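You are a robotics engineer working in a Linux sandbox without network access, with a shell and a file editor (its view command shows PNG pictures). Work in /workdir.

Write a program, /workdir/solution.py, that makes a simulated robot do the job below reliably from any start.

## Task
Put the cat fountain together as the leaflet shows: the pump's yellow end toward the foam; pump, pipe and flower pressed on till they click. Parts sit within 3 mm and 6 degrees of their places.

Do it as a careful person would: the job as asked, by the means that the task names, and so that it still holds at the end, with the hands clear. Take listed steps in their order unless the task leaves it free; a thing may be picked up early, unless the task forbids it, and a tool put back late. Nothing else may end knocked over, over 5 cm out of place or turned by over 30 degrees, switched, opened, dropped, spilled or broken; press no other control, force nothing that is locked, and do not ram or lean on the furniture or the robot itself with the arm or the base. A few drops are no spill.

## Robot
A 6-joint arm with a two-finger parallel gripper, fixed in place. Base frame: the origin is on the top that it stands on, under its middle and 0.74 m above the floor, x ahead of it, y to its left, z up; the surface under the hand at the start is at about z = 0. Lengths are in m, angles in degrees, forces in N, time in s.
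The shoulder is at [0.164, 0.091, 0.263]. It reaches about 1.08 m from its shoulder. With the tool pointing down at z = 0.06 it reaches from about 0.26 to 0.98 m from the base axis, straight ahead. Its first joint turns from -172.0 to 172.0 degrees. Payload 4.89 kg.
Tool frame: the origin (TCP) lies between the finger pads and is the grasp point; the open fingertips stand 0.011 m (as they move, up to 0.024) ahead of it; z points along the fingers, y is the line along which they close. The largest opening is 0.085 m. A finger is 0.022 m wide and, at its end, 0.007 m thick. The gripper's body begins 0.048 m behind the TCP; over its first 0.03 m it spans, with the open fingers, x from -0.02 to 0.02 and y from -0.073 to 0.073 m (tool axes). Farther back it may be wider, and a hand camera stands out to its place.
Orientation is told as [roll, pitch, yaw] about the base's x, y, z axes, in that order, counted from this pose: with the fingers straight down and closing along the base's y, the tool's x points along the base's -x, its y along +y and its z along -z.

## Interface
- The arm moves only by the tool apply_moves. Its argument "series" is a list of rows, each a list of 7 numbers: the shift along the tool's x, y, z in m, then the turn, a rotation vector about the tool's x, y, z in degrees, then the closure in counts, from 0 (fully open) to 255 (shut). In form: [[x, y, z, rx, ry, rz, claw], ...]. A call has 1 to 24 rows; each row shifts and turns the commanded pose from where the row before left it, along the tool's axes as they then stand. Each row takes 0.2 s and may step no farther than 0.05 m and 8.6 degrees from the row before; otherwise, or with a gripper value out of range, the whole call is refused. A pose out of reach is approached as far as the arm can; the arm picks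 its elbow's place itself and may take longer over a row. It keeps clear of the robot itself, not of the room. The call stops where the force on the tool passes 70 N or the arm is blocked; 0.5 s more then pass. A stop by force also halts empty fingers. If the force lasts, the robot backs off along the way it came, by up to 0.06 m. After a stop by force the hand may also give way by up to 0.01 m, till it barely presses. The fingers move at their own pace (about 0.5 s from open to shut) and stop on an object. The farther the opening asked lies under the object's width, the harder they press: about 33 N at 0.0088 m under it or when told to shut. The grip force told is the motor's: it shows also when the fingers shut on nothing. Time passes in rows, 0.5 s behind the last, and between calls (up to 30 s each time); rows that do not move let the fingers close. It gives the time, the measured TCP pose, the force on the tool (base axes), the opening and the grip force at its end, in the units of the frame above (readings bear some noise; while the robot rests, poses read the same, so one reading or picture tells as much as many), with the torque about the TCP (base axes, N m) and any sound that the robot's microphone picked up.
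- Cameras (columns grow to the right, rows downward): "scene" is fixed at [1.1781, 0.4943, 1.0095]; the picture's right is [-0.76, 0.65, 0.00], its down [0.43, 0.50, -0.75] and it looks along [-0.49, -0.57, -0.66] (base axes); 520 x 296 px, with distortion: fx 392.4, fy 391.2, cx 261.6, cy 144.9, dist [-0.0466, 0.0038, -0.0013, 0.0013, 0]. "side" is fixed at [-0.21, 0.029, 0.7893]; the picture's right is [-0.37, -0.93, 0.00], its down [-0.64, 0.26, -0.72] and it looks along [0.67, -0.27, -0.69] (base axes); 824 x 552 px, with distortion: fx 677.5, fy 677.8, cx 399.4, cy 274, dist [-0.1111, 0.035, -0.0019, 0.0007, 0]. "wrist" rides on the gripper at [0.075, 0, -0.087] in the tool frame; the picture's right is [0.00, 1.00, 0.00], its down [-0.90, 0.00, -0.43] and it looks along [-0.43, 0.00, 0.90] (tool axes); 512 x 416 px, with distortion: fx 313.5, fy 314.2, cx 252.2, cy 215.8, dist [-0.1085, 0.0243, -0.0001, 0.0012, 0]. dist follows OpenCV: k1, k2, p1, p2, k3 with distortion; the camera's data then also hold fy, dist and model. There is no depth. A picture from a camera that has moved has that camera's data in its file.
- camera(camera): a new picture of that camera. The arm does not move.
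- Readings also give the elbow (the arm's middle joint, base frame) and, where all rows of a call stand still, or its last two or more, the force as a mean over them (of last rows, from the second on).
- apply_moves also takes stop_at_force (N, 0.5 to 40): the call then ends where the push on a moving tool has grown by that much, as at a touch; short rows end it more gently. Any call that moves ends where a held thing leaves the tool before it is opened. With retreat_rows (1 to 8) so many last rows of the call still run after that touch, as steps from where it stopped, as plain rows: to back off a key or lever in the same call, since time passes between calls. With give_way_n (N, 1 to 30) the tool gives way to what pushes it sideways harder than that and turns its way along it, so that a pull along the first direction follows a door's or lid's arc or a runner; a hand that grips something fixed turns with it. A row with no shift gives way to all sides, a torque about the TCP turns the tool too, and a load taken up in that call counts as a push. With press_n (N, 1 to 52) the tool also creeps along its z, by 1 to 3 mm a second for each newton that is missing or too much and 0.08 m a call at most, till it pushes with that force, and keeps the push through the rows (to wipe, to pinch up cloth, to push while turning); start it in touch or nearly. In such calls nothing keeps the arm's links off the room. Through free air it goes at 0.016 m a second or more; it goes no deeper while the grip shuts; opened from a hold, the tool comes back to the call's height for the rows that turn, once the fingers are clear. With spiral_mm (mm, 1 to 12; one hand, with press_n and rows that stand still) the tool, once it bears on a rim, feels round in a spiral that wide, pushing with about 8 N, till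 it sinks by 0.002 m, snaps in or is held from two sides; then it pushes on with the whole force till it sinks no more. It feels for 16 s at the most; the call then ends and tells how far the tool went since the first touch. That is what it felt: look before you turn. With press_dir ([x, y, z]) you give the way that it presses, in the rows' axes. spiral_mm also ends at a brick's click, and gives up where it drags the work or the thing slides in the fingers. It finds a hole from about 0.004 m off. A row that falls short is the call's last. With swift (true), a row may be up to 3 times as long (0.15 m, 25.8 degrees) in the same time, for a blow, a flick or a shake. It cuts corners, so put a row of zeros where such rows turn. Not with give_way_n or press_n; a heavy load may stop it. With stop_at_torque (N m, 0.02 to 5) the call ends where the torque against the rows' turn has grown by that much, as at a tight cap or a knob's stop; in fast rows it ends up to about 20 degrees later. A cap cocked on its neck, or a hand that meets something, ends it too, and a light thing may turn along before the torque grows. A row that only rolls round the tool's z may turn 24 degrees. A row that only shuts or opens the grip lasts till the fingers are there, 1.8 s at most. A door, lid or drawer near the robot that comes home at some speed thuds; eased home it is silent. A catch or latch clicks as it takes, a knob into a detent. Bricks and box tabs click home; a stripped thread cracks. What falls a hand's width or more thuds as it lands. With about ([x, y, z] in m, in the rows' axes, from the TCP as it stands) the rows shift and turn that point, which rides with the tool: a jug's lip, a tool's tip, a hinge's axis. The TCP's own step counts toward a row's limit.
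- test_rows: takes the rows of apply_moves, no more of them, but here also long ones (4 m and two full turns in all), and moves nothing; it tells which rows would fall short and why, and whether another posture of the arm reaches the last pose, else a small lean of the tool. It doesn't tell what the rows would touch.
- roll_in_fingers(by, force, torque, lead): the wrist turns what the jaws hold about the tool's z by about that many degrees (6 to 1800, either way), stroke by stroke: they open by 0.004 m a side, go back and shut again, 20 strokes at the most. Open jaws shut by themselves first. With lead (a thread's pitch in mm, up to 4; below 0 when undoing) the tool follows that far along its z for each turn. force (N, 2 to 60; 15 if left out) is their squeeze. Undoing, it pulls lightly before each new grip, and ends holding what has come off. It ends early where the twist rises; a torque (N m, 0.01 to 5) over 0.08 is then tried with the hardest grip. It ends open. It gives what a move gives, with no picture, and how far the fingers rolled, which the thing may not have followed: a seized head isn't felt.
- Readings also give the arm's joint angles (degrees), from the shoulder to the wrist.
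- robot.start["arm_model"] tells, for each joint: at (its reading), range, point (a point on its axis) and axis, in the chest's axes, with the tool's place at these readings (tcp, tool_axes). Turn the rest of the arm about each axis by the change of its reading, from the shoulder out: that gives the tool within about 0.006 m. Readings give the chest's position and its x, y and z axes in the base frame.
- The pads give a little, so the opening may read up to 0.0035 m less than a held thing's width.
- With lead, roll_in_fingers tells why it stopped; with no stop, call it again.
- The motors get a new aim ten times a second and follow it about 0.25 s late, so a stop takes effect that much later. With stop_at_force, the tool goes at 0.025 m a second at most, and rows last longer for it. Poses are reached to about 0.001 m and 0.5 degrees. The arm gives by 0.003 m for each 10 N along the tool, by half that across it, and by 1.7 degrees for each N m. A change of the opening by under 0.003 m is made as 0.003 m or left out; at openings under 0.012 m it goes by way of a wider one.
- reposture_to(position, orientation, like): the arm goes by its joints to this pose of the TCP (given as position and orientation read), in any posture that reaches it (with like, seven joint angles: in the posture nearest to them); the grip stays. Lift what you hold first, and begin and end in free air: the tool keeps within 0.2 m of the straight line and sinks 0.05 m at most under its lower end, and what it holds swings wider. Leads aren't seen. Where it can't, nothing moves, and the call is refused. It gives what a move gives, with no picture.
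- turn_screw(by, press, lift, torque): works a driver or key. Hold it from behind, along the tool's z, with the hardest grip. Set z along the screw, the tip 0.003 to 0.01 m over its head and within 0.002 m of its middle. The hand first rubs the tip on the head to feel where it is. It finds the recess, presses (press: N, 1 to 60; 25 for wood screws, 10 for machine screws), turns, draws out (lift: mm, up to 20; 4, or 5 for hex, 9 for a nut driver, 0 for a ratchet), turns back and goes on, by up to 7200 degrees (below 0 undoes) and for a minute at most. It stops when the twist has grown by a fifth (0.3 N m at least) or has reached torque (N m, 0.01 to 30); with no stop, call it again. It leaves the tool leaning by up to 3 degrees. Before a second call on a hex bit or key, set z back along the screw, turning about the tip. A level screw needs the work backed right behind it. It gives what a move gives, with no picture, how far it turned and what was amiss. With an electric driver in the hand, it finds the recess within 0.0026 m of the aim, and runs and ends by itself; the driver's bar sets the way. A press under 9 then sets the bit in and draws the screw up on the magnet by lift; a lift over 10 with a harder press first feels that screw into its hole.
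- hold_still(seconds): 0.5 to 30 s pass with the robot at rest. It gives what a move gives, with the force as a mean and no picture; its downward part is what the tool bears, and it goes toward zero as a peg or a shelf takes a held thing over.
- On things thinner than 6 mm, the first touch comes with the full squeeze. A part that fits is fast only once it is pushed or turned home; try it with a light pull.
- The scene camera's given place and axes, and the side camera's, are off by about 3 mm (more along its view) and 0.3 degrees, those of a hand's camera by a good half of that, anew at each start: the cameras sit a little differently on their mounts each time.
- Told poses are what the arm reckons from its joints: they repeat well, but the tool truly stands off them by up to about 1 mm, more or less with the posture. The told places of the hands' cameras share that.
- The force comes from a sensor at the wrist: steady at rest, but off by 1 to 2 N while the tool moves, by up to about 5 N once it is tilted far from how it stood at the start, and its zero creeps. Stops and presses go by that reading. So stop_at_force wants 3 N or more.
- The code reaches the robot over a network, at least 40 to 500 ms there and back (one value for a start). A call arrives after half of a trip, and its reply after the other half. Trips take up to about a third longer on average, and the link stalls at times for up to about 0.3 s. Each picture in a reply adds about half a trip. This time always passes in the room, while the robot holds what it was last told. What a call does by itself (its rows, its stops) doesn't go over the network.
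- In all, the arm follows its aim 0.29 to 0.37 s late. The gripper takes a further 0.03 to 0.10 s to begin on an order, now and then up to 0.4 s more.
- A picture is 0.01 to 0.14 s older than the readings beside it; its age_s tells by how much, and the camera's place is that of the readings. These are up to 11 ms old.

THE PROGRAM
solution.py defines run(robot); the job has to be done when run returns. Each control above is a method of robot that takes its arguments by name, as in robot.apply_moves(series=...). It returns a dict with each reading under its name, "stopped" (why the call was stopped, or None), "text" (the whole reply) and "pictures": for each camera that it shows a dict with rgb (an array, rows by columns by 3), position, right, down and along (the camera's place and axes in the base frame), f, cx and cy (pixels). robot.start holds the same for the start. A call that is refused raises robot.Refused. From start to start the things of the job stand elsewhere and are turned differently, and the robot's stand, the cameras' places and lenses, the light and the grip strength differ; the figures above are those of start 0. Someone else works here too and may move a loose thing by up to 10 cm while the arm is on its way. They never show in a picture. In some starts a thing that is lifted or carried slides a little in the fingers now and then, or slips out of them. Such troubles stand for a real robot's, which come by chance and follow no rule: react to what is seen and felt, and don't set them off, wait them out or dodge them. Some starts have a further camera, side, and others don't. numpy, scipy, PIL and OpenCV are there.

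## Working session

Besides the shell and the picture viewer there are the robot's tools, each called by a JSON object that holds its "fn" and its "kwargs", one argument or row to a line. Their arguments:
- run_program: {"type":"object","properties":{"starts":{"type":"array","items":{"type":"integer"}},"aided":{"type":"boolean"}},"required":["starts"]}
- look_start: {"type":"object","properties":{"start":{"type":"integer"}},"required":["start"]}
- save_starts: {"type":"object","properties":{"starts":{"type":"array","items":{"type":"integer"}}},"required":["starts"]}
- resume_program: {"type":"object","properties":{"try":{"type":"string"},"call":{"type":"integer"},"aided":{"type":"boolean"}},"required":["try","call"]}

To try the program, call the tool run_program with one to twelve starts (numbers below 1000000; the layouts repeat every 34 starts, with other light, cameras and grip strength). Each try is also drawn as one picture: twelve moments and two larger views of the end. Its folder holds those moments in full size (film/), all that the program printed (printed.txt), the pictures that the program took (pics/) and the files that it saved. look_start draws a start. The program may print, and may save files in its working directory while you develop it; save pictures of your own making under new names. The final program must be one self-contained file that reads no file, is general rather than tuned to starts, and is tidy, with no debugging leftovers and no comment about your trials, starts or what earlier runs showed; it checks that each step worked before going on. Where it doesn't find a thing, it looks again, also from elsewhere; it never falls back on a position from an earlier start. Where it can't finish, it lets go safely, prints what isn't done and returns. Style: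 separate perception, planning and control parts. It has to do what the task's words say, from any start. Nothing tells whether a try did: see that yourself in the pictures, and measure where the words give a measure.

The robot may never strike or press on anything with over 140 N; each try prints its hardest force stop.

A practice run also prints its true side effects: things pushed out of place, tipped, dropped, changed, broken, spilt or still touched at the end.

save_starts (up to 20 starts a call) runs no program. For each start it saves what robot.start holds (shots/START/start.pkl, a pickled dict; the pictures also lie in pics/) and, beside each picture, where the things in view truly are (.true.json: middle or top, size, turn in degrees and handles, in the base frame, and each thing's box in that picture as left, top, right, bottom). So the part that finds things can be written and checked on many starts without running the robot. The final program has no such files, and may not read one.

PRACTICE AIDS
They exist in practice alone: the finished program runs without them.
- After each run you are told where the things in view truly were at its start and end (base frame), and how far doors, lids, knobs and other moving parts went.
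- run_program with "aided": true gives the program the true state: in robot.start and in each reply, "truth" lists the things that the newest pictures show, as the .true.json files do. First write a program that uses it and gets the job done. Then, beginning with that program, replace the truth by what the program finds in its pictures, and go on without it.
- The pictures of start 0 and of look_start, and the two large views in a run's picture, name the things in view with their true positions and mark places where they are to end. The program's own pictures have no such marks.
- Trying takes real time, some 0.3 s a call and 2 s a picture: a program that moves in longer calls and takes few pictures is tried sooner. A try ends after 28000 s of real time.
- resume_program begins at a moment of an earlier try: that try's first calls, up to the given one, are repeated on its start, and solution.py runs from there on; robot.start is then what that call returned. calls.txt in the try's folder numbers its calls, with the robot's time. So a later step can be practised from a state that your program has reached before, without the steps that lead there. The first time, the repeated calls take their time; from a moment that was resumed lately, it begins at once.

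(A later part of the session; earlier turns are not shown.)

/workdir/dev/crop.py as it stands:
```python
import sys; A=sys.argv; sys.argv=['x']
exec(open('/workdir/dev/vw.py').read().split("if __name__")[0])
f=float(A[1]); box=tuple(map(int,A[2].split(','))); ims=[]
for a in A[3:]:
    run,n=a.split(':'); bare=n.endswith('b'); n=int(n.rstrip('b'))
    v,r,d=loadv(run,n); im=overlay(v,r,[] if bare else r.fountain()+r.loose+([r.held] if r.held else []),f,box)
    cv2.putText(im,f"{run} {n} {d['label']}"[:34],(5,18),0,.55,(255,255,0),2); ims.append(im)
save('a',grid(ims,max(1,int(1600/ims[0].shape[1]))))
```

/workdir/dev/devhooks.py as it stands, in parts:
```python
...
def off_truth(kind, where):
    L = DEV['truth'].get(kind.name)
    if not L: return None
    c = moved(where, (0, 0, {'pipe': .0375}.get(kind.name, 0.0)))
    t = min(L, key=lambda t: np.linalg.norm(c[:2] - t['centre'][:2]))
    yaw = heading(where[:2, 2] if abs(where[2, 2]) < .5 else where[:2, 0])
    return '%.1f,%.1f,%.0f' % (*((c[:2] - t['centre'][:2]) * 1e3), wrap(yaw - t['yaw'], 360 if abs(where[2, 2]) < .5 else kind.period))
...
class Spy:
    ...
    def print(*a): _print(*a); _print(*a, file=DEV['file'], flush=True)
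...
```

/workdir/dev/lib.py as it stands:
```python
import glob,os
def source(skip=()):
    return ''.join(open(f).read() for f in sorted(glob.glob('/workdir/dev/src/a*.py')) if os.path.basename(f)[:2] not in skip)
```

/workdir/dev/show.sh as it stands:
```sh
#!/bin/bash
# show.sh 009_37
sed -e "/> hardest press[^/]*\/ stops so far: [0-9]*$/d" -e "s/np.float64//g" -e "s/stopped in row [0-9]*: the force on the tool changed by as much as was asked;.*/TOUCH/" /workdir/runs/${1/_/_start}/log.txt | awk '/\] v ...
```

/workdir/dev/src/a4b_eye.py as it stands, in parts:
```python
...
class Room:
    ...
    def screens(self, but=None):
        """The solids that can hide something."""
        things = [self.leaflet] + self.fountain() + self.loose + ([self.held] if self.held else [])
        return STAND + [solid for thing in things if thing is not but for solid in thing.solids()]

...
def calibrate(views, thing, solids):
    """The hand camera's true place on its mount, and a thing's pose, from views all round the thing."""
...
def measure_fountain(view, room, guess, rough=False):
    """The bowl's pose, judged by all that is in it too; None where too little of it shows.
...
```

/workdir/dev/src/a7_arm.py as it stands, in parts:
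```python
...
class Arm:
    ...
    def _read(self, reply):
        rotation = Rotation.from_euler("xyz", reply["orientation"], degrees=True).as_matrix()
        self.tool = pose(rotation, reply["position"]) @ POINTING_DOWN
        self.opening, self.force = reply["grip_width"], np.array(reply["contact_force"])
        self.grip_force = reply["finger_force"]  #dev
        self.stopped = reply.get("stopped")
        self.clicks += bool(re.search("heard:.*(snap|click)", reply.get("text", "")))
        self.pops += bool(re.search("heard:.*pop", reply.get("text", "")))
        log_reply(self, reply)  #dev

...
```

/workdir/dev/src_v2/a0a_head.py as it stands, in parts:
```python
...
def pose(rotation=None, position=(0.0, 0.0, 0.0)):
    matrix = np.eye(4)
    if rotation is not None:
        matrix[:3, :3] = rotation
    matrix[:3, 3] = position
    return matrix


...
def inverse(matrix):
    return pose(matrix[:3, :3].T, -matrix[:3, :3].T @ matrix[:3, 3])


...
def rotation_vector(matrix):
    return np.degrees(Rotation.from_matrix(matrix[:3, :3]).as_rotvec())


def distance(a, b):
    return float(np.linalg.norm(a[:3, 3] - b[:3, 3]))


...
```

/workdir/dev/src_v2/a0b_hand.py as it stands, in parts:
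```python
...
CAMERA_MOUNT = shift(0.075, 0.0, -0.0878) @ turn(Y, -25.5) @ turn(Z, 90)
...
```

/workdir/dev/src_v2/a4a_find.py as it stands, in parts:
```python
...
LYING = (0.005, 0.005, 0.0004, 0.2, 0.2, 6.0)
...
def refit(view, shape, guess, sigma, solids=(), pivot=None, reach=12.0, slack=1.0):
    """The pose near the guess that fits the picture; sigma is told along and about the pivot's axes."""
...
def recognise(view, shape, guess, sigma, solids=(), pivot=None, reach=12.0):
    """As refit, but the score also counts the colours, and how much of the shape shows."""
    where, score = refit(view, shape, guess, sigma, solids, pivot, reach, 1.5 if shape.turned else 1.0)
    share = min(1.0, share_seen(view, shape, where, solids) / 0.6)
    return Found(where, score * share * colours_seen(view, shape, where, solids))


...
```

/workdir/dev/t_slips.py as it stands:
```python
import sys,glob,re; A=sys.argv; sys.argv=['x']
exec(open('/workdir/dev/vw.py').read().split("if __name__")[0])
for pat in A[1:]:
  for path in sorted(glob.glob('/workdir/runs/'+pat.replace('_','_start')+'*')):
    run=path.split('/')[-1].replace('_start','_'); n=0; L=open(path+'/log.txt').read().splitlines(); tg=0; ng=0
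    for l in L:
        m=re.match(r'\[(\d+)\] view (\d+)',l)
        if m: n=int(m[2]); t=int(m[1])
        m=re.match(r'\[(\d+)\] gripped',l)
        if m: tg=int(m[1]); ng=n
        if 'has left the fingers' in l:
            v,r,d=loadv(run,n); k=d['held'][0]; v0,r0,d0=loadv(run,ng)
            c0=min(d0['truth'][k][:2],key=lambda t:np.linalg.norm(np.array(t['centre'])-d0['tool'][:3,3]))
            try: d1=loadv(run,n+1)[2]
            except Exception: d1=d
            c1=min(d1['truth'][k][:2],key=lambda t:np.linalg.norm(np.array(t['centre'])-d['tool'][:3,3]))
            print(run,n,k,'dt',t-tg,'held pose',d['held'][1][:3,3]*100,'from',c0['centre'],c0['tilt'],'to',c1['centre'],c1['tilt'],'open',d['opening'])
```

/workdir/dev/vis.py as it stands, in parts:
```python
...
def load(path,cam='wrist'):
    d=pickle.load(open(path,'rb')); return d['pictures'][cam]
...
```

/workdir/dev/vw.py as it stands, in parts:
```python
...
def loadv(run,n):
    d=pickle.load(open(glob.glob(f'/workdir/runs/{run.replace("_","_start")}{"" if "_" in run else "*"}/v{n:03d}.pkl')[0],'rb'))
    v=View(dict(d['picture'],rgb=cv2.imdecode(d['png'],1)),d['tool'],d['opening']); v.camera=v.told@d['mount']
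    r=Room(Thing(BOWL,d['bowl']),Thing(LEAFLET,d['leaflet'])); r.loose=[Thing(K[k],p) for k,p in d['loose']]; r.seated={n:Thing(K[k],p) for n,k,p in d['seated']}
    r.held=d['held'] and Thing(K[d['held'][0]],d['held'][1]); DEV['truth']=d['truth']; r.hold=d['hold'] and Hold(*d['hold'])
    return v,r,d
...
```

```bash
cd /workdir/dev; cat t_cols.py t_spot.py t_admit.py; ls /workdir/runs | tr '\n' ' '; python3 crop.py 6 40,90,140,170 020_60:5b
```

```text
import sys,glob,json; A=sys.argv; sys.argv=['x']
exec(open('/workdir/dev/vw.py').read().split("if __name__")[0])
CN='TEAL BLUE YELLOW GREEN DARK PALE GREY BARE'.split()
def chans(rgb):
    logs = np.log(rgb + 6)
    red, blue, light = logs[..., 0] - logs[..., 1], logs[..., 2] - logs[..., 1], logs[..., 1]
    table = (red > 0) & (red < 0.22) & (blue > -0.42) & (blue < -0.11) & (light > 3.8)
    usual = [np.median(channel[table]) for channel in (red, blue, light)] if table.mean() > 0.05 else (0.09, -0.24, 5.0)
    return red-usual[0],blue-usual[1],light-usual[2],usual,table.mean()
def true_pose(kind,t):
    c=t['centre']
    if kind is PIPE:
        if c[2]>0.03: return flat_pose(c[0],c[1],0)
        return flat_pose(c[0],c[1],t['yaw'])@kind.rests[0]
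    return flat_pose(c[0],c[1],t['yaw'])
if __name__=='__main__':
  kind=K[A[1]]
  for pat in A[2:]:
   for path in sorted(glob.glob('/workdir/runs/'+pat.replace('_','_start')+'*')):
    run=path.split('/')[-1].replace('_start','_'); print('==',run); cnt=0
    for f in sorted(glob.glob(path+'/v*.pkl')):
        n=int(f[-7:-4]); d=pickle.load(open(f,'rb'))
        if not ('search' in d['label'] or 'confirm' in d['label']): continue
        if any(k==kind.name for _,k,_ in d['seated']) : break
        if kind.name not in d['truth']: continue
        t=d['truth'][kind.name][0]
        if t['centre'][2]>0.045: continue
        v,r,d=loadv(run,n); P=true_pose(kind,t)
        r.loose=[x for x in r.loose if x.kind is not kind]
        if share_seen(v,kind.shape,P,r.screens())<.8: continue
        if np.linalg.norm(v.camera[:3,3]-P[:3,3])>0.6: continue
        F=refit(v,kind.shape,P,(.002,.002,.0004,.2,.2,2),r.screens(),slack=1.5 if kind.shape.turned else 1)
        R,B,L,usual,tm=chans(cv2.GaussianBlur(v.rgb,(0,0),.7)); W=F.pose
        if kind.shape.turned: W=W@turn(Z,heading(-(inverse(W)@v.camera)[:2,3]))
        s=''
        for col,spots in kind.shape.patches(W):
            px=v.project(moved(W,spots))[None]
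            s+=' | %s %.2f r%.2f b%.2f l%.2f rgb%s'%(CN[col],lookup(v.colours[col],px).mean(),*[np.median(lookup(c.astype(np.float32),px)) for c in (R,B,L)],np.median(lookup(v.rgb,px)[0],axis=0).astype(int))
        print(n,d['label'][:7],'d%.2f'%np.linalg.norm(v.camera[:3,3]-P[:3,3]),'edge %.2f'%F.score,'tab',np.round(usual,2),'%.2f'%tm,s)
        cnt+=1
        if cnt>=12: break
import sys,glob,json; A=sys.argv; sys.argv=['x']
exec(open('/workdir/dev/vw.py').read().split("if __name__")[0])
KS=[K[k] for k in A.pop(1).split(",")]
for pat in A[1:]:
  for path in sorted(glob.glob('/workdir/runs/'+pat.replace('_','_start')+'*')):
    run=path.split('/')[-1].replace('_start','_'); lv=[]; leaf=None; out=[]
    truth={}
    for n in range(1,16): truth.update({k:v for k,v in loadv(run,n)[2]['truth'].items() if k not in truth})
    for n in range(1,16):
        v,r,d=loadv(run,n)
        if 'search' not in d['label']:
            if n>4: break
            continue
        r.loose=[]
        if leaf is not None: r.leaflet.pose=leaf
        _l=log; log=lambda *a:None
        if share_seen(v, LEAFLET.shape, r.leaflet.pose)>.1: lv.append(v); leaf=r.leaflet.pose=measure_leaflet(lv,r)
        c=v.camera; point=c[:3,3]+c[:3,2]*(0.03-c[2,3])/c[2,2]
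        DEV['truth']={**truth,**d['truth']}
        r.missing=lambda:KS
        S=spot_parts(v,r,point); log=_l; good={}; bad={}
        for s,t in S:
            o=off_truth(t.kind,t.pose); e=np.hypot(*map(float,o.split(',')[:2])) if o else 999
            D=good if e<8 and abs(float(o.split(',')[2]))<20 else bad
            if D is bad and not r.has_space_for(t): continue
            key=t.kind.name+('~' if D is bad and e<50 else '')
            D[key]=max(D.get(key,0),round(float(s),2))
        out.append('%d T%s F%s'%(n,good,{k:s for k,s in bad.items() if s>.6*K[k.rstrip('~')].plain}))
    print(run,' | '.join(o for o in out if '{} F{}' not in o).replace("'",""),flush=True)
import sys,glob,json; A=sys.argv; sys.argv=['x']
exec(open('/workdir/dev/vw.py').read().split("if __name__")[0])
def log(*a): pass
seen=set()
for path in sorted(sum((glob.glob('/workdir/runs/'+p.replace('_','_start')+'*') for p in A[1:]),[]),reverse=True):
    run=path.split('/')[-1].replace('_start','_'); st=run.split('_')[1]
    if st in seen or not glob.glob(path+'/v008.pkl'): continue
    seen.add(st); truth={}; views=[]
    try:
      for n in range(1,20):
        v,r,d=loadv(run,n)
        if 'search' in d['label']: views.append((v,r,d))
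        elif views: break
        for k,x in d['truth'].items(): truth[k]=truth.get(k,[])+x
    except Exception as e: print(run,'skip',e); continue
    r=loadv(run,n)[1]; r.seated={}; r.held=None; S=[]; DEV['truth']=truth
    for v,_,d in views[:8]:
        r.loose=[]; c=v.camera; S+=spot_parts(v,r,c[:3,3]+c[:3,2]*(0.03-c[2,3])/c[2,2])
    def err(t):
        o=off_truth(t.kind,t.pose); o=list(map(float,o.split(','))) if o else [999,0,0]
        return 0 if np.hypot(*o[:2])<8 and abs(o[2])<25 else 1 if np.hypot(*o[:2])<45 else 2
    r.loose=[]; r.admit(S); got=list(r.loose); s=''
    for k in (PUMP,FOAM,PIPE,HOLDER,FILTER,DISH,FLOWER):
        r.loose=[t for t in got if t.kind is not k and err(t)==0]
        b=[max([sc for sc,t in S if t.kind is k and err(t)==e and r.has_space_for(t)],default=0) for e in (0,1,2)]
        s+=f' {k.name[:4]} {b[0]:.2f} {b[1]:.2f} {b[2]:.2f}|'.replace('0.','.')
    print(run,len(views),s,[t.kind.name for t in got if err(t)],flush=True)
002_start1 004_start3 005_start31 006_start17 007_start17 008_start36 009_start37 009_start38 009_start39 009_start40 010_start37 010_start40 010_start55 011_start34 011_start35 011_start41 011_start42 011_start43 011_start44 012_start42 013_start42 014_start42 015_start34 015_start35 015_start42 015_start44 015_start45 015_start46 015_start47 015_start48 016_start47 017_start45 018_start42 018_start47 018_start49 018_start50 018_start52 018_start53 018_start54 018_start56 018_start57 018_start58 018_start59 018_start60 019_start47 020_start42 020_start49 020_start50 020_start52 020_start53 020_start54 020_start56 020_start57 020_start58 020_start59 020_start60 
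```

View /workdir/dev/a.png

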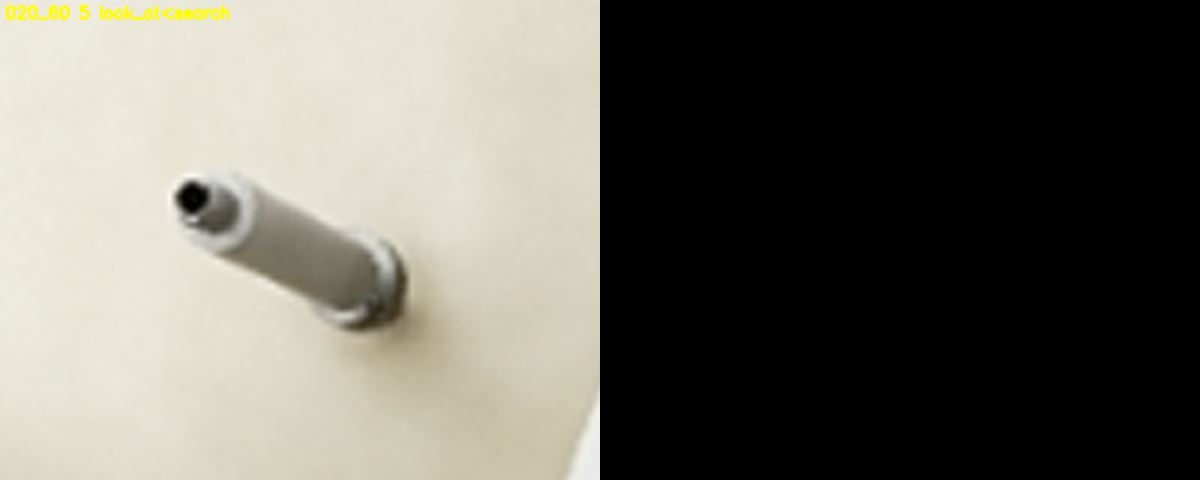

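```bash
cd /workdir/dev; python3 t_cols.py pipe 010_55 020_59 020_60 015_34 020_57 020_54 2>&1 | cut -c1-190
```

```text
== 010_55
5 look_at d0.47 edge 0.61 tab [ 0.14 -0.3   4.47] 0.53  | GREY 1.00 r-0.12 b0.25 l0.04 rgb[84 83 77] | BARE 0.87 r-0.03 b0.03 l0.55 rgb[163 145 109] | BARE 1.00 r0.00 b0.00 l0.34 rgb[135 116
28 confirm d0.27 edge 0.62 tab [ 0.13 -0.29  4.7 ] 0.47  | GREY 1.00 r-0.10 b0.22 l0.15 rgb[123 121 114] | BARE 0.80 r0.01 b-0.01 l-0.04 rgb[108  98  71] | BARE 1.00 r-0.01 b0.00 l0.14 rgb[1
29 confirm d0.20 edge 0.64 tab [ 0.13 -0.29  4.72] 0.50  | GREY 1.00 r-0.10 b0.24 l0.02 rgb[111 108 103] | BARE 0.80 r0.02 b-0.02 l-0.20 rgb[95 86 61] | BARE 1.00 r0.00 b-0.00 l0.11 rgb[138 
31 look_at d0.45 edge 0.56 tab [ 0.12 -0.27  4.94] 0.44  | GREY 1.00 r-0.09 b0.21 l0.13 rgb[162 157 148] | BARE 0.80 r-0.01 b0.02 l0.14 rgb[171 154 119] | BARE 1.00 r0.03 b-0.04 l-0.61 rgb[8
32 confirm d0.27 edge 0.63 tab [ 0.13 -0.29  4.84] 0.48  | GREY 1.00 r-0.09 b0.23 l0.18 rgb[148 144 137] | BARE 0.80 r0.01 b-0.01 l-0.02 rgb[130 117  86] | BARE 1.00 r-0.01 b0.00 l0.14 rgb[1
33 confirm d0.20 edge 0.65 tab [ 0.13 -0.29  4.67] 0.51  | GREY 1.00 r-0.10 b0.23 l0.10 rgb[114 111 105] | BARE 0.80 r0.02 b-0.03 l-0.20 rgb[97 82 58] | BARE 1.00 r-0.00 b-0.00 l0.11 rgb[129
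== 020_59
9 look_at d0.43 edge 0.50 tab [ 0.08 -0.23  4.97] 0.36  | GREY 0.20 r-0.00 b-0.02 l-0.87 rgb[57 53 38] | BARE 1.00 r-0.01 b0.02 l0.07 rgb[159 148 119] | BARE 0.87 r-0.01 b0.02 l0.07 rgb[159 
19 look_at d0.35 edge 0.62 tab [ 0.1  -0.26  4.76] 0.57  | GREY 0.09 r-0.01 b-0.03 l-0.90 rgb[46 41 29] | BARE 0.97 r-0.03 b0.06 l0.32 rgb[164 154 127] | BARE 0.80 r-0.02 b0.05 l0.23 rgb[152
22 look_at d0.32 edge 0.55 tab [ 0.09 -0.26  4.93] 0.30  | GREY 1.00 r-0.06 b0.15 l-0.39 rgb[87 88 82] | BARE 0.80 r0.02 b-0.04 l-0.47 rgb[91 79 61] | BARE 0.93 r-0.00 b0.00 l0.01 rgb[146 13
37 confirm d0.27 edge 0.56 tab [ 0.08 -0.25  4.97] 0.40  | GREY 1.00 r-0.08 b0.19 l-0.00 rgb[137 138 130] | BARE 0.80 r0.01 b-0.02 l-0.17 rgb[130 116 102] | BARE 1.00 r-0.00 b0.01 l0.06 rgb[
38 confirm d0.21 edge 0.61 tab [ 0.08 -0.25  4.89] 0.43  | GREY 1.00 r-0.09 b0.21 l-0.13 rgb[110 111 107] | BARE 0.80 r0.03 b-0.04 l-0.28 rgb[108  95  70] | BARE 1.00 r0.01 b-0.02 l0.00 rgb[
== 020_60
5 look_at d0.51 edge 0.65 tab [ 0.06 -0.2   5.13] 0.49  | GREY 0.00 r-0.00 b0.02 l-0.67 rgb[85 80 64] | BARE 0.80 r-0.04 b0.11 l0.26 rgb[217 213 193] | BARE 1.00 r-0.03 b0.09 l0.25 rgb[216 2
== 015_34
28 look_at d0.32 edge 0.53 tab [ 0.03 -0.22  5.18] 0.42  | GREY 0.90 r-0.08 b0.19 l-0.61 rgb[82 90 88] | BARE 0.52 r0.04 b-0.10 l-1.24 rgb[44 44 30] | BARE 1.00 r-0.00 b-0.02 l-0.62 rgb[93 8
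42 look_at d0.43 edge 0.45 tab [ 0.04 -0.22  5.1 ] 0.43  | GREY 0.95 r-0.10 b0.20 l-0.44 rgb[ 92 101  99] | BARE 0.72 r0.03 b-0.05 l-1.01 rgb[60 53 36] | BARE 1.00 r-0.01 b-0.03 l-0.55 rgb[9
55 look_at d0.50 edge 0.41 tab [ 0.05 -0.24  5.02] 0.48  | GREY 0.88 r-0.10 b0.18 l-0.74 rgb[61 67 60] | BARE 0.61 r0.01 b-0.06 l-1.07 rgb[46 46 32] | BARE 1.00 r-0.02 b-0.01 l-0.49 rgb[91 8
64 look_at d0.31 edge 0.61 tab [ 0.03 -0.21  5.15] 0.39  | GREY 0.97 r-0.10 b0.20 l-0.54 rgb[86 95 95] | BARE 0.66 r0.06 b-0.11 l-1.25 rgb[45 43 31] | BARE 1.00 r-0.00 b-0.03 l-0.61 rgb[94 8
83 look_at d0.45 edge 0.51 tab [ 0.04 -0.23  5.08] 0.46  | GREY 1.00 r-0.10 b0.22 l-0.36 rgb[ 98 108 112] | BARE 0.68 r0.01 b-0.04 l-0.95 rgb[64 56 37] | BARE 1.00 r-0.02 b-0.00 l-0.36 rgb[1
84 confirm d0.26 edge 0.59 tab [ 0.03 -0.21  5.08] 0.50  | GREY 0.92 r-0.11 b0.22 l-0.43 rgb[ 89  98 100] | BARE 0.54 r0.05 b-0.08 l-1.32 rgb[39 35 25] | BARE 1.00 r0.00 b-0.02 l-0.95 rgb[60
85 confirm d0.19 edge 0.60 tab [ 0.03 -0.22  5.11] 0.45  | GREY 0.94 r-0.11 b0.22 l-0.45 rgb[ 86  99 101] | BARE 0.78 r0.04 b-0.11 l-1.09 rgb[54 50 32] | BARE 1.00 r-0.00 b-0.02 l-0.78 rgb[7
== 020_57
7 look_at d0.46 edge 0.44 tab [ 0.09 -0.25  4.94] 0.67  | GREY 1.00 r-0.09 b0.20 l0.19 rgb[167 168 160] | BARE 1.00 r-0.01 b0.05 l0.13 rgb[167 154 122] | BARE 1.00 r0.01 b0.01 l-0.07 rgb[138
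21 confirm d0.25 edge 0.55 tab [ 0.1  -0.28  4.85] 0.58  | GREY 1.00 r-0.11 b0.23 l0.08 rgb[136 136 129] | BARE 1.00 r-0.00 b0.00 l-0.08 rgb[124 111  84] | BARE 1.00 r0.02 b-0.03 l-0.16 rgb[
22 confirm d0.19 edge 0.63 tab [ 0.1  -0.27  4.93] 0.58  | GREY 0.89 r-0.11 b0.22 l-0.23 rgb[102 103  98] | BARE 1.00 r-0.00 b-0.01 l-0.22 rgb[116 104  76] | BARE 0.99 r0.02 b-0.04 l-0.48 rg
25 confirm d0.25 edge 0.05 tab [ 0.1  -0.28  4.89] 0.69  | GREY 0.20 r0.01 b-0.02 l-0.14 rgb[123 109  79] | BARE 0.60 r-0.00 b0.01 l-0.24 rgb[113 102  77] | BARE 0.80 r0.01 b-0.01 l-0.09 rgb
26 confirm d0.18 edge 0.04 tab [ 0.11 -0.29  4.92] 0.71  | GREY 0.20 r0.01 b-0.00 l-0.09 rgb[134 118  87] | BARE 0.60 r0.00 b0.01 l-0.28 rgb[111  97  87] | BARE 0.80 r-0.00 b0.01 l-0.15 rgb[
== 020_54
5 look_at d0.55 edge 0.40 tab [ 0.08 -0.27  5.  ] 0.59  | GREY 1.00 r-0.09 b0.22 l0.17 rgb[169 170 161] | BARE 1.00 r0.03 b-0.03 l-0.25 rgb[122 109  78] | BARE 1.00 r0.01 b-0.03 l-0.04 rgb[1
20 confirm d0.20 edge 0.56 tab [ 0.09 -0.29  4.92] 0.58  | GREY 1.00 r-0.10 b0.23 l0.12 rgb[148 148 138] | BARE 1.00 r0.01 b0.00 l0.03 rgb[149 134 102] | BARE 1.00 r0.01 b-0.02 l-0.17 rgb[12
21 confirm d0.13 edge 0.52 tab [ 0.1  -0.3   4.87] 0.60  | GREY 1.00 r-0.10 b0.22 l0.04 rgb[128 130 118] | BARE 1.00 r-0.00 b0.01 l0.00 rgb[139 125  92] | BARE 1.00 r0.01 b-0.00 l-0.19 rgb[1
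24 confirm d0.24 edge 0.01 tab [ 0.07 -0.24  5.14] 0.57  | GREY 0.20 r0.01 b-0.00 l-0.02 rgb[176 162 126] | BARE 0.80 r0.01 b-0.01 l-0.10 rgb[159 150 126] | BARE 1.00 r-0.00 b0.00 l-0.41 rgb
25 confirm d0.18 edge 0.00 tab [ 0.06 -0.23  5.11] 0.52  | GREY 0.20 r0.01 b-0.01 l-0.02 rgb[169 156 122] | BARE 0.80 r-0.00 b0.02 l-0.12 rgb[151 142 120] | BARE 0.94 r0.00 b-0.02 l-0.53 rgb
```

```bash
cd /workdir/dev; cat > t_settle.py <<'E'
import sys,glob; A=sys.argv; sys.argv=['x']
exec(open('/workdir/dev/vw.py').read().split("if __name__")[0])
for run in A[1:]:
    M=[];L=[]
    for f in sorted(glob.glob('/workdir/runs/'+run.replace('_','_start')+'/v*.pkl'))[:70]:
        d=pickle.load(open(f,'rb')); p=d['picture']
        told=pose(Rotation.from_matrix(np.column_stack([p['right'],p['down'],p['along']])).as_matrix(),p['position'])
        e=inverse(d['tool'])@told@inverse(CAMERA_MOUNT); M.append(np.r_[e[:3,3]*1e3,rotation_vector(e)]); L.append(d['label'])
    M=np.array(M); print(run,len(M),'median',np.median(M,axis=0),'std',M.std(axis=0),'max',np.abs(M-np.median(M,axis=0)).max(axis=0))
    if len(A)==2:
        for m,l in zip(M,L): print(m-np.median(M,axis=0),l)
E
python3 t_settle.py 020_42 020_49 020_50 020_52 020_53 020_54 020_56 020_57 020_59; python3 t_settle.py 019_47 | head -60
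```

```text
020_42 60 median [ 0.08 -0.04  0.11 -0.    0.01  0.02] std [0.23 0.21 0.2  0.04 0.03 0.03] max [0.65 0.54 0.47 0.08 0.09 0.07]
020_49 58 median [ 0.41 -0.03  0.13  0.05  0.1  -0.08] std [0.26 0.31 0.19 0.08 0.07 0.03] max [0.74 0.77 0.44 0.19 0.24 0.09]
020_50 69 median [ 0.07 -0.18 -0.04  0.02  0.03  0.03] std [0.27 0.21 0.15 0.04 0.03 0.03] max [0.59 0.69 0.4  0.08 0.1  0.09]
020_52 64 median [ 0.16  0.03  0.07 -0.    0.02 -0.06] std [0.23 0.21 0.2  0.05 0.04 0.03] max [0.66 0.58 0.6  0.11 0.13 0.09]
020_53 70 median [ 0.1  -0.05  0.1   0.02  0.01 -0.08] std [0.25 0.2  0.18 0.03 0.04 0.03] max [0.71 0.66 0.5  0.08 0.08 0.08]
020_54 65 median [ 0.25  0.08 -0.13  0.01 -0.   -0.11] std [0.26 0.22 0.18 0.06 0.05 0.03] max [0.73 0.55 0.5  0.13 0.11 0.12]
020_56 70 median [ 0.2   0.15  0.07  0.    0.01 -0.04] std [0.22 0.16 0.17 0.04 0.03 0.03] max [0.58 0.39 0.51 0.1  0.06 0.06]
020_57 64 median [ 0.18 -0.17 -0.06  0.03  0.02 -0.01] std [0.29 0.3  0.22 0.04 0.05 0.03] max [0.69 0.79 0.72 0.09 0.11 0.1 ]
020_59 70 median [ 0.08  0.11  0.08 -0.03 -0.   -0.06] std [0.22 0.22 0.17 0.05 0.05 0.03] max [0.58 0.53 0.8  0.15 0.14 0.09]
019_47 70 median [ 0.29  0.08 -0.08  0.    0.05  0.01] std [0.38 0.28 0.27 0.05 0.05 0.04] max [0.96 0.79 0.88 0.12 0.14 0.1 ]
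[ 0.21  0.22  0.33  0.05  0.08 -0.03] look_at<measure_bowl
[ 0.2  -0.79  0.    0.03 -0.09  0.05] look_at<measure_bowl
[-0.34  0.14 -0.24 -0.02 -0.06 -0.04] look_at<measure_bowl
[-0.13  0.32 -0.21 -0.12  0.   -0.06] look_at<search
[-0.08  0.26  0.09 -0.04  0.03 -0.04] look_at<search
[ 0.37  0.45  0.17 -0.    0.05  0.1 ] look_at<search
[ 0.62 -0.1   0.3   0.01  0.01  0.06] look_at<search
[ 0.46  0.01  0.24  0.    0.02 -0.03] look_at<search
[ 0.76  0.03  0.17  0.06  0.04 -0.02] look_at<search
[ 0.12  0.41 -0.07 -0.06  0.04  0.02] confirm<take
[-0.11 -0.07  0.23 -0.    0.06  0.03] confirm<take
[-0.03  0.17 -0.1   0.05  0.01  0.01] check_hold<take
[-0.14  0.47  0.06  0.03  0.02  0.04] check_hold<check_both
[ 0.2   0.29 -0.13 -0.03  0.06  0.04] check_hold<check_both
[-0.12  0.03 -0.16 -0.03  0.07 -0.05] inspect<insert
[-0.03  0.47 -0.03 -0.08 -0.   -0.01] confirm<take
[-0.21  0.29  0.17 -0.07  0.03  0.02] confirm<take
[-0.12  0.25 -0.3  -0.02  0.05  0.  ] check_hold<take
[-0.35 -0.33 -0.13  0.05 -0.14  0.01] check_hold<check_both
[-0.74 -0.27 -0.43  0.04 -0.07 -0.01] check_hold<check_both
[-0.37 -0.3  -0.27  0.02 -0.08 -0.02] inspect<insert
[-0.42  0.02 -0.24  0.03  0.03 -0.02] confirm<take
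[-0.29  0.17 -0.03 -0.    0.05  0.04] confirm<take
[-0.38  0.32  0.06 -0.    0.01  0.01] check_hold<take
[ 0.5  -0.16  0.56  0.05 -0.02  0.04] check_hold<check_both
[ 0.67 -0.2   0.38 -0.03  0.03  0.03] check_hold<check_both
[ 0.34 -0.05  0.66  0.02  0.03  0.01] check_hold<check_both
[ 0.96 -0.11  0.37 -0.02  0.02  0.06] check_hold<check_both
[ 0.45 -0.22  0.88 -0.03  0.01  0.05] check_hold<check_both
[ 0.58 -0.03  0.53 -0.02  0.01  0.05] check_hold<check_both
[ 0.41  0.08  0.45 -0.01  0.01  0.06] check_hold<check_both
[ 0.41  0.09  0.4  -0.02  0.06  0.06] check_hold<check_both
[ 0.53 -0.12  0.49  0.04 -0.03  0.06] check_hold<check_both
[ 0.58 -0.22  0.4   0.03  0.05  0.04] check_hold<check_both
[ 0.55 -0.03  0.55  0.02  0.05  0.02] inspect<insert
[ 0.17  0.58  0.17 -0.02  0.05 -0.01] look_at<review_fountain
[-0.01 -0.38 -0.16  0.08  0.01 -0.  ] confirm<take
[ 0.13 -0.5  -0.06  0.08  0.01  0.05] confirm<take
[ 0.41 -0.34 -0.15  0.09 -0.05  0.05] check_hold<take
[ 0.23 -0.42 -0.07  0.11 -0.04 -0.05] check_hold<check_both
[-0.13  0.08 -0.14  0.01 -0.02  0.  ] check_hold<check_both
[ 0.13 -0.23 -0.01  0.06 -0.07 -0.02] inspect<insert
[ 0.23 -0.26  0.09  0.02  0.05 -0.03] confirm<take
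[ 0.09 -0.28  0.1   0.1  -0.04  0.02] confirm<take
[-0.28 -0.04 -0.24  0.07  0.03 -0.  ] check_hold<take
[ 0.33 -0.34  0.09  0.05 -0.05 -0.05] check_hold<check_both
[ 0.3  -0.42 -0.26  0.07 -0.01 -0.04] check_hold<check_both
[ 0.28 -0.41  0.06  0.06 -0.08  0.04] inspect<insert
[ 0.1  -0.47 -0.09  0.07 -0.05  0.02] confirm<take
[ 0.13 -0.16 -0.24  0.04 -0.02  0.05] confirm<take
[ 0.17 -0.24 -0.26  0.04  0.01 -0.02] check_hold<take
[ 0.27 -0.14  0.12  0.06 -0.03  0.02] check_hold<check_both
[-0.16 -0.29 -0.35  0.09 -0.03 -0.04] check_hold<check_both
[ 0.01 -0.47 -0.19  0.07 -0.09 -0.03] inspect<insert
[-0.5   0.04 -0.   -0.05 -0.02 -0.  ] confirm<take
[-0.35 -0.01  0.03 -0.06 -0.01  0.01] confirm<take
[-0.55  0.03 -0.16 -0.1   0.   -0.06] check_hold<recover
[-0.14  0.37 -0.12 -0.05 -0.03 -0.03] look_at<search
[-0.39  0.12  0.04 -0.03 -0.06 -0.03] confirm<take
```

```bash
cd /workdir/dev; ./show.sh 020_56 | awk '/\[25[0-9]\]/{f=1} f' | head -50 | cut -c1-200; python3 t_slips.py 020
```

```text
v42 [251] lying filter 0.85 1.8,0.6,-0 0.36
[256] gripped 0.04 0.04 37.2
[258]    > stopped in row 6: the held thing left the tool; the commanded pose is now the measured one
second filter: the arm stopped on its way (stopped in row 6: the held thing left the tool; the commanded pose is now the measured one)
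v43 [258] held filter fast [ 0.17  0.02 -0.01] [-0.    0.03  0.11] [0.12 0.12 0.15 0.15 0.14]
then: the part has left the fingers
v44 [262] spot [('filter', 0.8, '1.9,0.6,0')]
[262] missing []
[262] PLAN second filter False 2.43 40.0 40.0
v45 [266] lying filter 0.81 1.4,0.4,0 0.61
v46 [268] lying filter 0.82 1.4,0.2,0 0.23
[274] gripped 0.04 0.04 37.2
v47 [276] held filter slid-swung [ 0.92 -0.23  0.07] [ 0.   -1.94  0.09] [0.7  0.76 0.69 0.73 0.77]
[280]    > heard: thud / stopped in row 6: the held thing left the tool; the commanded pose is now the measured one
second filter: the arm stopped on its way (stopped in row 6: the held thing left the tool; the commanded pose is now the measured one)
v48 [280] held filter fast [ 0.02 -0.17 -0.  ] [ 0.01  0.01 -0.06] [0.08 0.08 0.1  0.1  0.11]
then: the part has left the fingers
v49 [284] spot [('filter', 0.82, '1.6,0.4,0')]
[284] missing []
[284] PLAN second filter True 0.46 10.0 10.0
v50 [291] lying filter 0.81 0.8,0.8,0 0.84
v51 [294] lying filter 0.77 0.7,0.9,0 0.19
[299] gripped 0.04 0.04 37.7
v52 [301] held filter fast [-0.12 -0.46 -0.08] [ 0.02 -0.15  0.16] [0.82 0.82 0.82 0.82 0.82]
[304]    > heard: thud / stopped in row 11: the held thing left the tool; the commanded pose is now the measured one
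second filter: the arm stopped on its way (stopped in row 11: the held thing left the tool; the commanded pose is now the measured one)
v53 [304] held filter fast [-0.07  0.09 -0.  ] [-0.01 -0.    0.01] [0.17 0.17 0.22 0.21 0.22]
then: the part has left the fingers
v54 [309] spot [('filter', 0.85, '0.9,0.8,-0')]
[309] missing []
[309] PLAN second filter True 0.28 0.01 0.0
v55 [313] lying filter 0.85 0.7,1.2,-0 0.48
v56 [316] lying filter 0.83 0.4,1.5,-0 0.41
[321] gripped 0.04 0.04 37.1
v57 [323] held filter fast [-0.27 -0.32 -0.08] [ 0.01 -0.21 -0.11] [0.75 0.75 0.76 0.75 0.75]
v58 [326] held filter slid-swung [ 0.65 -0.24  0.3 ] [ 0.   -4.68 -0.01] [0.54 0.76 0.54 0.65 0.77]
[327] fountain [ 0.47 -0.19  0.02  0.63] 0.56 615 0.5,1.3,0
v59 [329] held filter fast [0.04 0.07 0.27] [ 0.   -0.18  0.02] [0.78 0.78 0.78 0.78 0.78]
[329] fountain [-0.11  0.06 -0.05  0.52] 0.51 551 0.4,1.2,0
[334]    > TOUCH
[334] touch filter [-0.12 -0.1   0.66] [-0.17 -0.2   0.22] [-0.2  0.4  0.9] True
v60 [338] fountain [ 0.13 -0.13 -0.06  0.21] 0.64 1130 0.5,1.2,0
[338] CHECK second filter [-0.31 -1.13  0.  ] [0.   0.   0.32] 0.81 [-0.22 -1.29 -0.86] [-0.34 -0.3   0.28] 0.83 False
[338] PLAN dish True 0.06 4.99 5.0
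v61 [342] lying dish 0.68 -0.4,0.4,0 1.74
v62 [343] lying dish 0.68 -0.0,0.5,0 0.38
[349] gripped 0.04 0.04 37.7
v63 [350] held dish fast [-0.16 -0.45  0.1 ] [ 0.1  -0.07 -0.04] [0.63 0.62 0.63 0.63 0.63]
v64 [354] held dish fast [-0.03 -0.26  0.11] [ 0.02 -0.17 -0.04] [0.63 0.63 0.63 0.63 0.64]
[354] fountain [-0.22  0.22 -0.08  0.05] 0.76 141 0.2,1.2,0
020_50 53 dish dt 1 held pose [ 73.81 -38.16   7.03] from [0.738, -0.381, 0.017] 0 to [0.737, -0.382, 0.017] 0 open 0.0
020_52 10 pump dt 4 held pose [16.94 30.61  8.47] from [0.102, 0.338, 0.02] 0 to [0.138, 0.323, 0.02] 0 open 0.0
020_53 42 filter dt 1 held pose [ 46.62 -50.88   7.59] from [0.467, -0.509, 0.008] 0 to [0.466, -0.508, 0.008] 0 open 0.0
020_53 46 filter dt 2 held pose [ 46.56 -50.84   4.69] from [0.466, -0.508, 0.008] 0 to [0.466, -0.508, 0.008] 0 open 0.0
020_53 57 filter dt 3 held pose [ 27.98 -81.54   6.52] from [0.374, -0.834, 0.008] 0 to [0.337, -0.835, 0.008] 0 open 0.0
020_53 74 flower dt 4 held pose [ 31.64 -63.35  11.81] from [0.449, -0.683, 0.014] 0 to [0.23, -0.647, 0.014] 0 open 0.0
020_56 27 holder dt 2 held pose [ 36.41 -70.7    7.75] from [0.364, -0.709, 0.015] 0 to [0.364, -0.709, 0.015] 0 open 0.0
020_56 43 filter dt 2 held pose [ 47.15 -91.03   7.24] from [0.464, -0.921, 0.008] 0 to [0.47, -0.914, 0.008] 0 open 0.0
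020_56 48 filter dt 6 held pose [ 35.24 -89.36   9.79] from [0.47, -0.914, 0.008] 0 to [0.378, -0.905, 0.008] 0 open 0.0
020_56 53 filter dt 5 held pose [ 36.85 -70.23   9.97] from [0.378, -0.905, 0.008] 0 to [0.375, -0.76, 0.008] 0 open 0.0
020_58 11 pump dt 4 held pose [ 81.98 -30.74   8.01] from [0.913, -0.341, 0.02] 0 to [0.864, -0.326, 0.02] 0 open 0.0
020_58 64 filter dt 2 held pose [ 53.21 -39.76   7.67] from [0.533, -0.398, 0.008] 0 to [0.488, -0.455, 0.008] 180 open 0.0
```

```bash
cd /workdir/dev; cat > t_rigid.py <<'E'
import sys,glob; A=sys.argv; sys.argv=['x']
exec(open('/workdir/dev/vw.py').read().split("if __name__")[0])
def log(*a): pass
tot={0:[],1:[]}
for run in A[1:]:
    N=len(glob.glob('/workdir/runs/'+run.replace('_','_start')+'/v*.pkl'))
    V=[loadv(run,n) for n in range(1,min(N,70)+1)]
    for mode in (0,1):
        for v,r,d in V:
            if mode: v.told=v.tool@CAMERA_MOUNT
            v.camera=v.told
        r=V[3][1]
        me,f=calibrate([v for v,_,_ in V[:3]],r.bowl,[])
        E=[]
        for v,r,d in V[3:]:
            v.camera=v.told@me
            if 'both' in d['label'] or 'inspect' in d['label']:
                f=measure_fountain(v,r,r.bowl.pose)
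                if f and f.score>.45 and r.held and r.held.kind.radius<.09 or f and not r.held:
                    c=d['truth']['bowl'][0]['centre']; E.append(np.r_[(f.pose[:2,3]-c[:2])*1e3,0,c[0],c[1]])
            if 'confirm' in d['label']:
                t=min(r.loose,key=lambda t:distance(t.pose,v.tool)); f=recognise(v,t.kind.shape,t.pose,LYING,r.screens(t))
                o=off_truth(t.kind,f.pose)
                if o and f.score>.4: E.append(np.r_[list(map(float,o.split(',')))[:2],1,0,0])
        E=np.array(E); b=E[(E[:,2]==0)]; l=E[E[:,2]==1]; l=l[np.abs(l[:,:2]).max(axis=1)<5]
        b=b[(b[:,3]==np.median(b[:,3]))]
        print(run,mode,'mount',me[:3,3]*1e3,'bowl mean',b[:,:2].mean(axis=0),'std',b[:,:2].std(axis=0),len(b),'lying rms',np.sqrt((l[:,:2]**2).mean()).round(2),flush=True)
E
python3 t_rigid.py 019_47 020_42 020_49 020_50 020_54 020_57 020_59
```

```text
019_47 0 mount [ 1.48  0.73 -3.06] bowl mean [-0.86 -0.2 ] std [0.64 0.39] 26 lying rms nan
019_47 1 mount [ 1.36  0.25 -3.27] bowl mean [-0.52 -0.39] std [0.44 0.26] 26 lying rms nan
020_42 0 mount [-0.18 -0.75 -1.62] bowl mean [ 1.04 -0.52] std [0.25 0.29] 17 lying rms nan
020_42 1 mount [-1.06 -1.12 -1.47] bowl mean [ 0.6  -0.33] std [0.38 0.46] 17 lying rms nan
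020_49 0 mount [-1.88  0.74 -1.81] bowl mean [-1.08 -0.15] std [0.46 0.37] 20 lying rms nan
020_49 1 mount [-1.81  0.18 -1.64] bowl mean [-0.84 -0.35] std [0.42 0.26] 20 lying rms nan
020_50 0 mount [0.58 0.03 0.49] bowl mean [ 0.36 -0.01] std [0.24 0.3 ] 19 lying rms nan
020_50 1 mount [ 0.92 -0.02  0.25] bowl mean [0.51 0.44] std [0.25 0.29] 19 lying rms nan
020_54 0 mount [-0.07  0.9  -2.58] bowl mean [-1.09 -0.24] std [0.39 0.58] 17 lying rms nan
020_54 1 mount [-0.07 -0.18 -2.84] bowl mean [-0.85 -0.06] std [0.28 0.62] 17 lying rms nan
020_57 0 mount [ 1.83 -1.54 -4.47] bowl mean [-0.64 -0.4 ] std [0.36 0.51] 16 lying rms nan
020_57 1 mount [ 2.19 -1.36 -4.65] bowl mean [-0.34  0.08] std [0.38 0.54] 16 lying rms nan
020_59 0 mount [-1.44 -0.41 -1.67] bowl mean [0.19 0.31] std [0.28 0.65] 17 lying rms nan
020_59 1 mount [-0.38 -1.11 -1.5 ] bowl mean [0.28 0.66] std [0.42 0.68] 17 lying rms nan/workdir/dev/t_rigid.py:27: RuntimeWarning: Mean of empty slice.
  print(run,mode,'mount',me[:3,3]*1e3,'bowl mean',b[:,:2].mean(axis=0),'std',b[:,:2].std(axis=0),len(b),'lying rms',np.sqrt((l[:,:2]**2).mean()).round(2),flush=True)
numpy/_core/_methods.py:144: RuntimeWarning: invalid value encountered in scalar divide
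  ret = ret.dtype.type(ret / rcount)
```

```bash
cd /workdir/dev; cat > t_rigid.py <<'E'
import sys,glob; A=sys.argv; sys.argv=['x']
exec(open('/workdir/dev/vw.py').read().split("if __name__")[0])
def log(*a): pass
tot={0:[],1:[]}
for run in A[1:]:
    N=len(glob.glob('/workdir/runs/'+run.replace('_','_start')+'/v*.pkl'))
    V=[loadv(run,n) for n in range(1,min(N,70)+1)]
    for mode in (0,1):
        for v,r,d in V:
            if mode: v.told=v.tool@CAMERA_MOUNT
            v.camera=v.told
        me,f=calibrate([v for v,_,_ in V[:3]],V[3][1].bowl,[])
        last=None; D=[]
        for v,r,d in V[3:]:
            v.camera=v.told@me
            if not r.held: last=None; continue
            f=refit(v,r.held.kind.shape,v.tool@inverse(r.hold.tool),(.002,.002,.002,.3,.3,.3),r.screens(r.held),reach=9,slack=1.6)
            cur=inverse(v.tool)@f.pose
            if last is not None and f.score>.4: D.append((cur[:3,3]-last[:3,3])*1e3)
            last=cur
        D=np.array(D); tot[mode]+=list(D); print(run,mode,np.median(np.abs(D),axis=0),len(D),flush=True)
for m in tot: print(m,np.median(np.abs(tot[m]),axis=0),np.percentile(np.abs(tot[m]),80,axis=0))
E
python3 t_rigid.py 019_47 020_42 020_49 020_50 020_54 020_57 020_59
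```

```text
019_47 0 [0.22 0.16 0.21] 23
019_47 1 [0.09 0.03 0.06] 23
020_42 0 [0.24 0.24 0.52] 18
020_42 1 [0.09 0.07 0.37] 18
020_49 0 [0.19 0.17 0.15] 18
020_49 1 [0.08 0.05 0.11] 18
020_50 0 [0.2  0.12 0.19] 21
020_50 1 [0.08 0.04 0.13] 21
020_54 0 [0.32 0.1  0.27] 21
020_54 1 [0.11 0.05 0.23] 21
020_57 0 [0.38 0.16 0.25] 19
020_57 1 [0.07 0.04 0.11] 19
020_59 0 [0.32 0.28 0.17] 18
020_59 1 [0.09 0.06 0.09] 18
0 [0.28 0.16 0.21] [0.53 0.31 0.59]
1 [0.09 0.04 0.12] [0.37 0.17 0.6 ]
```

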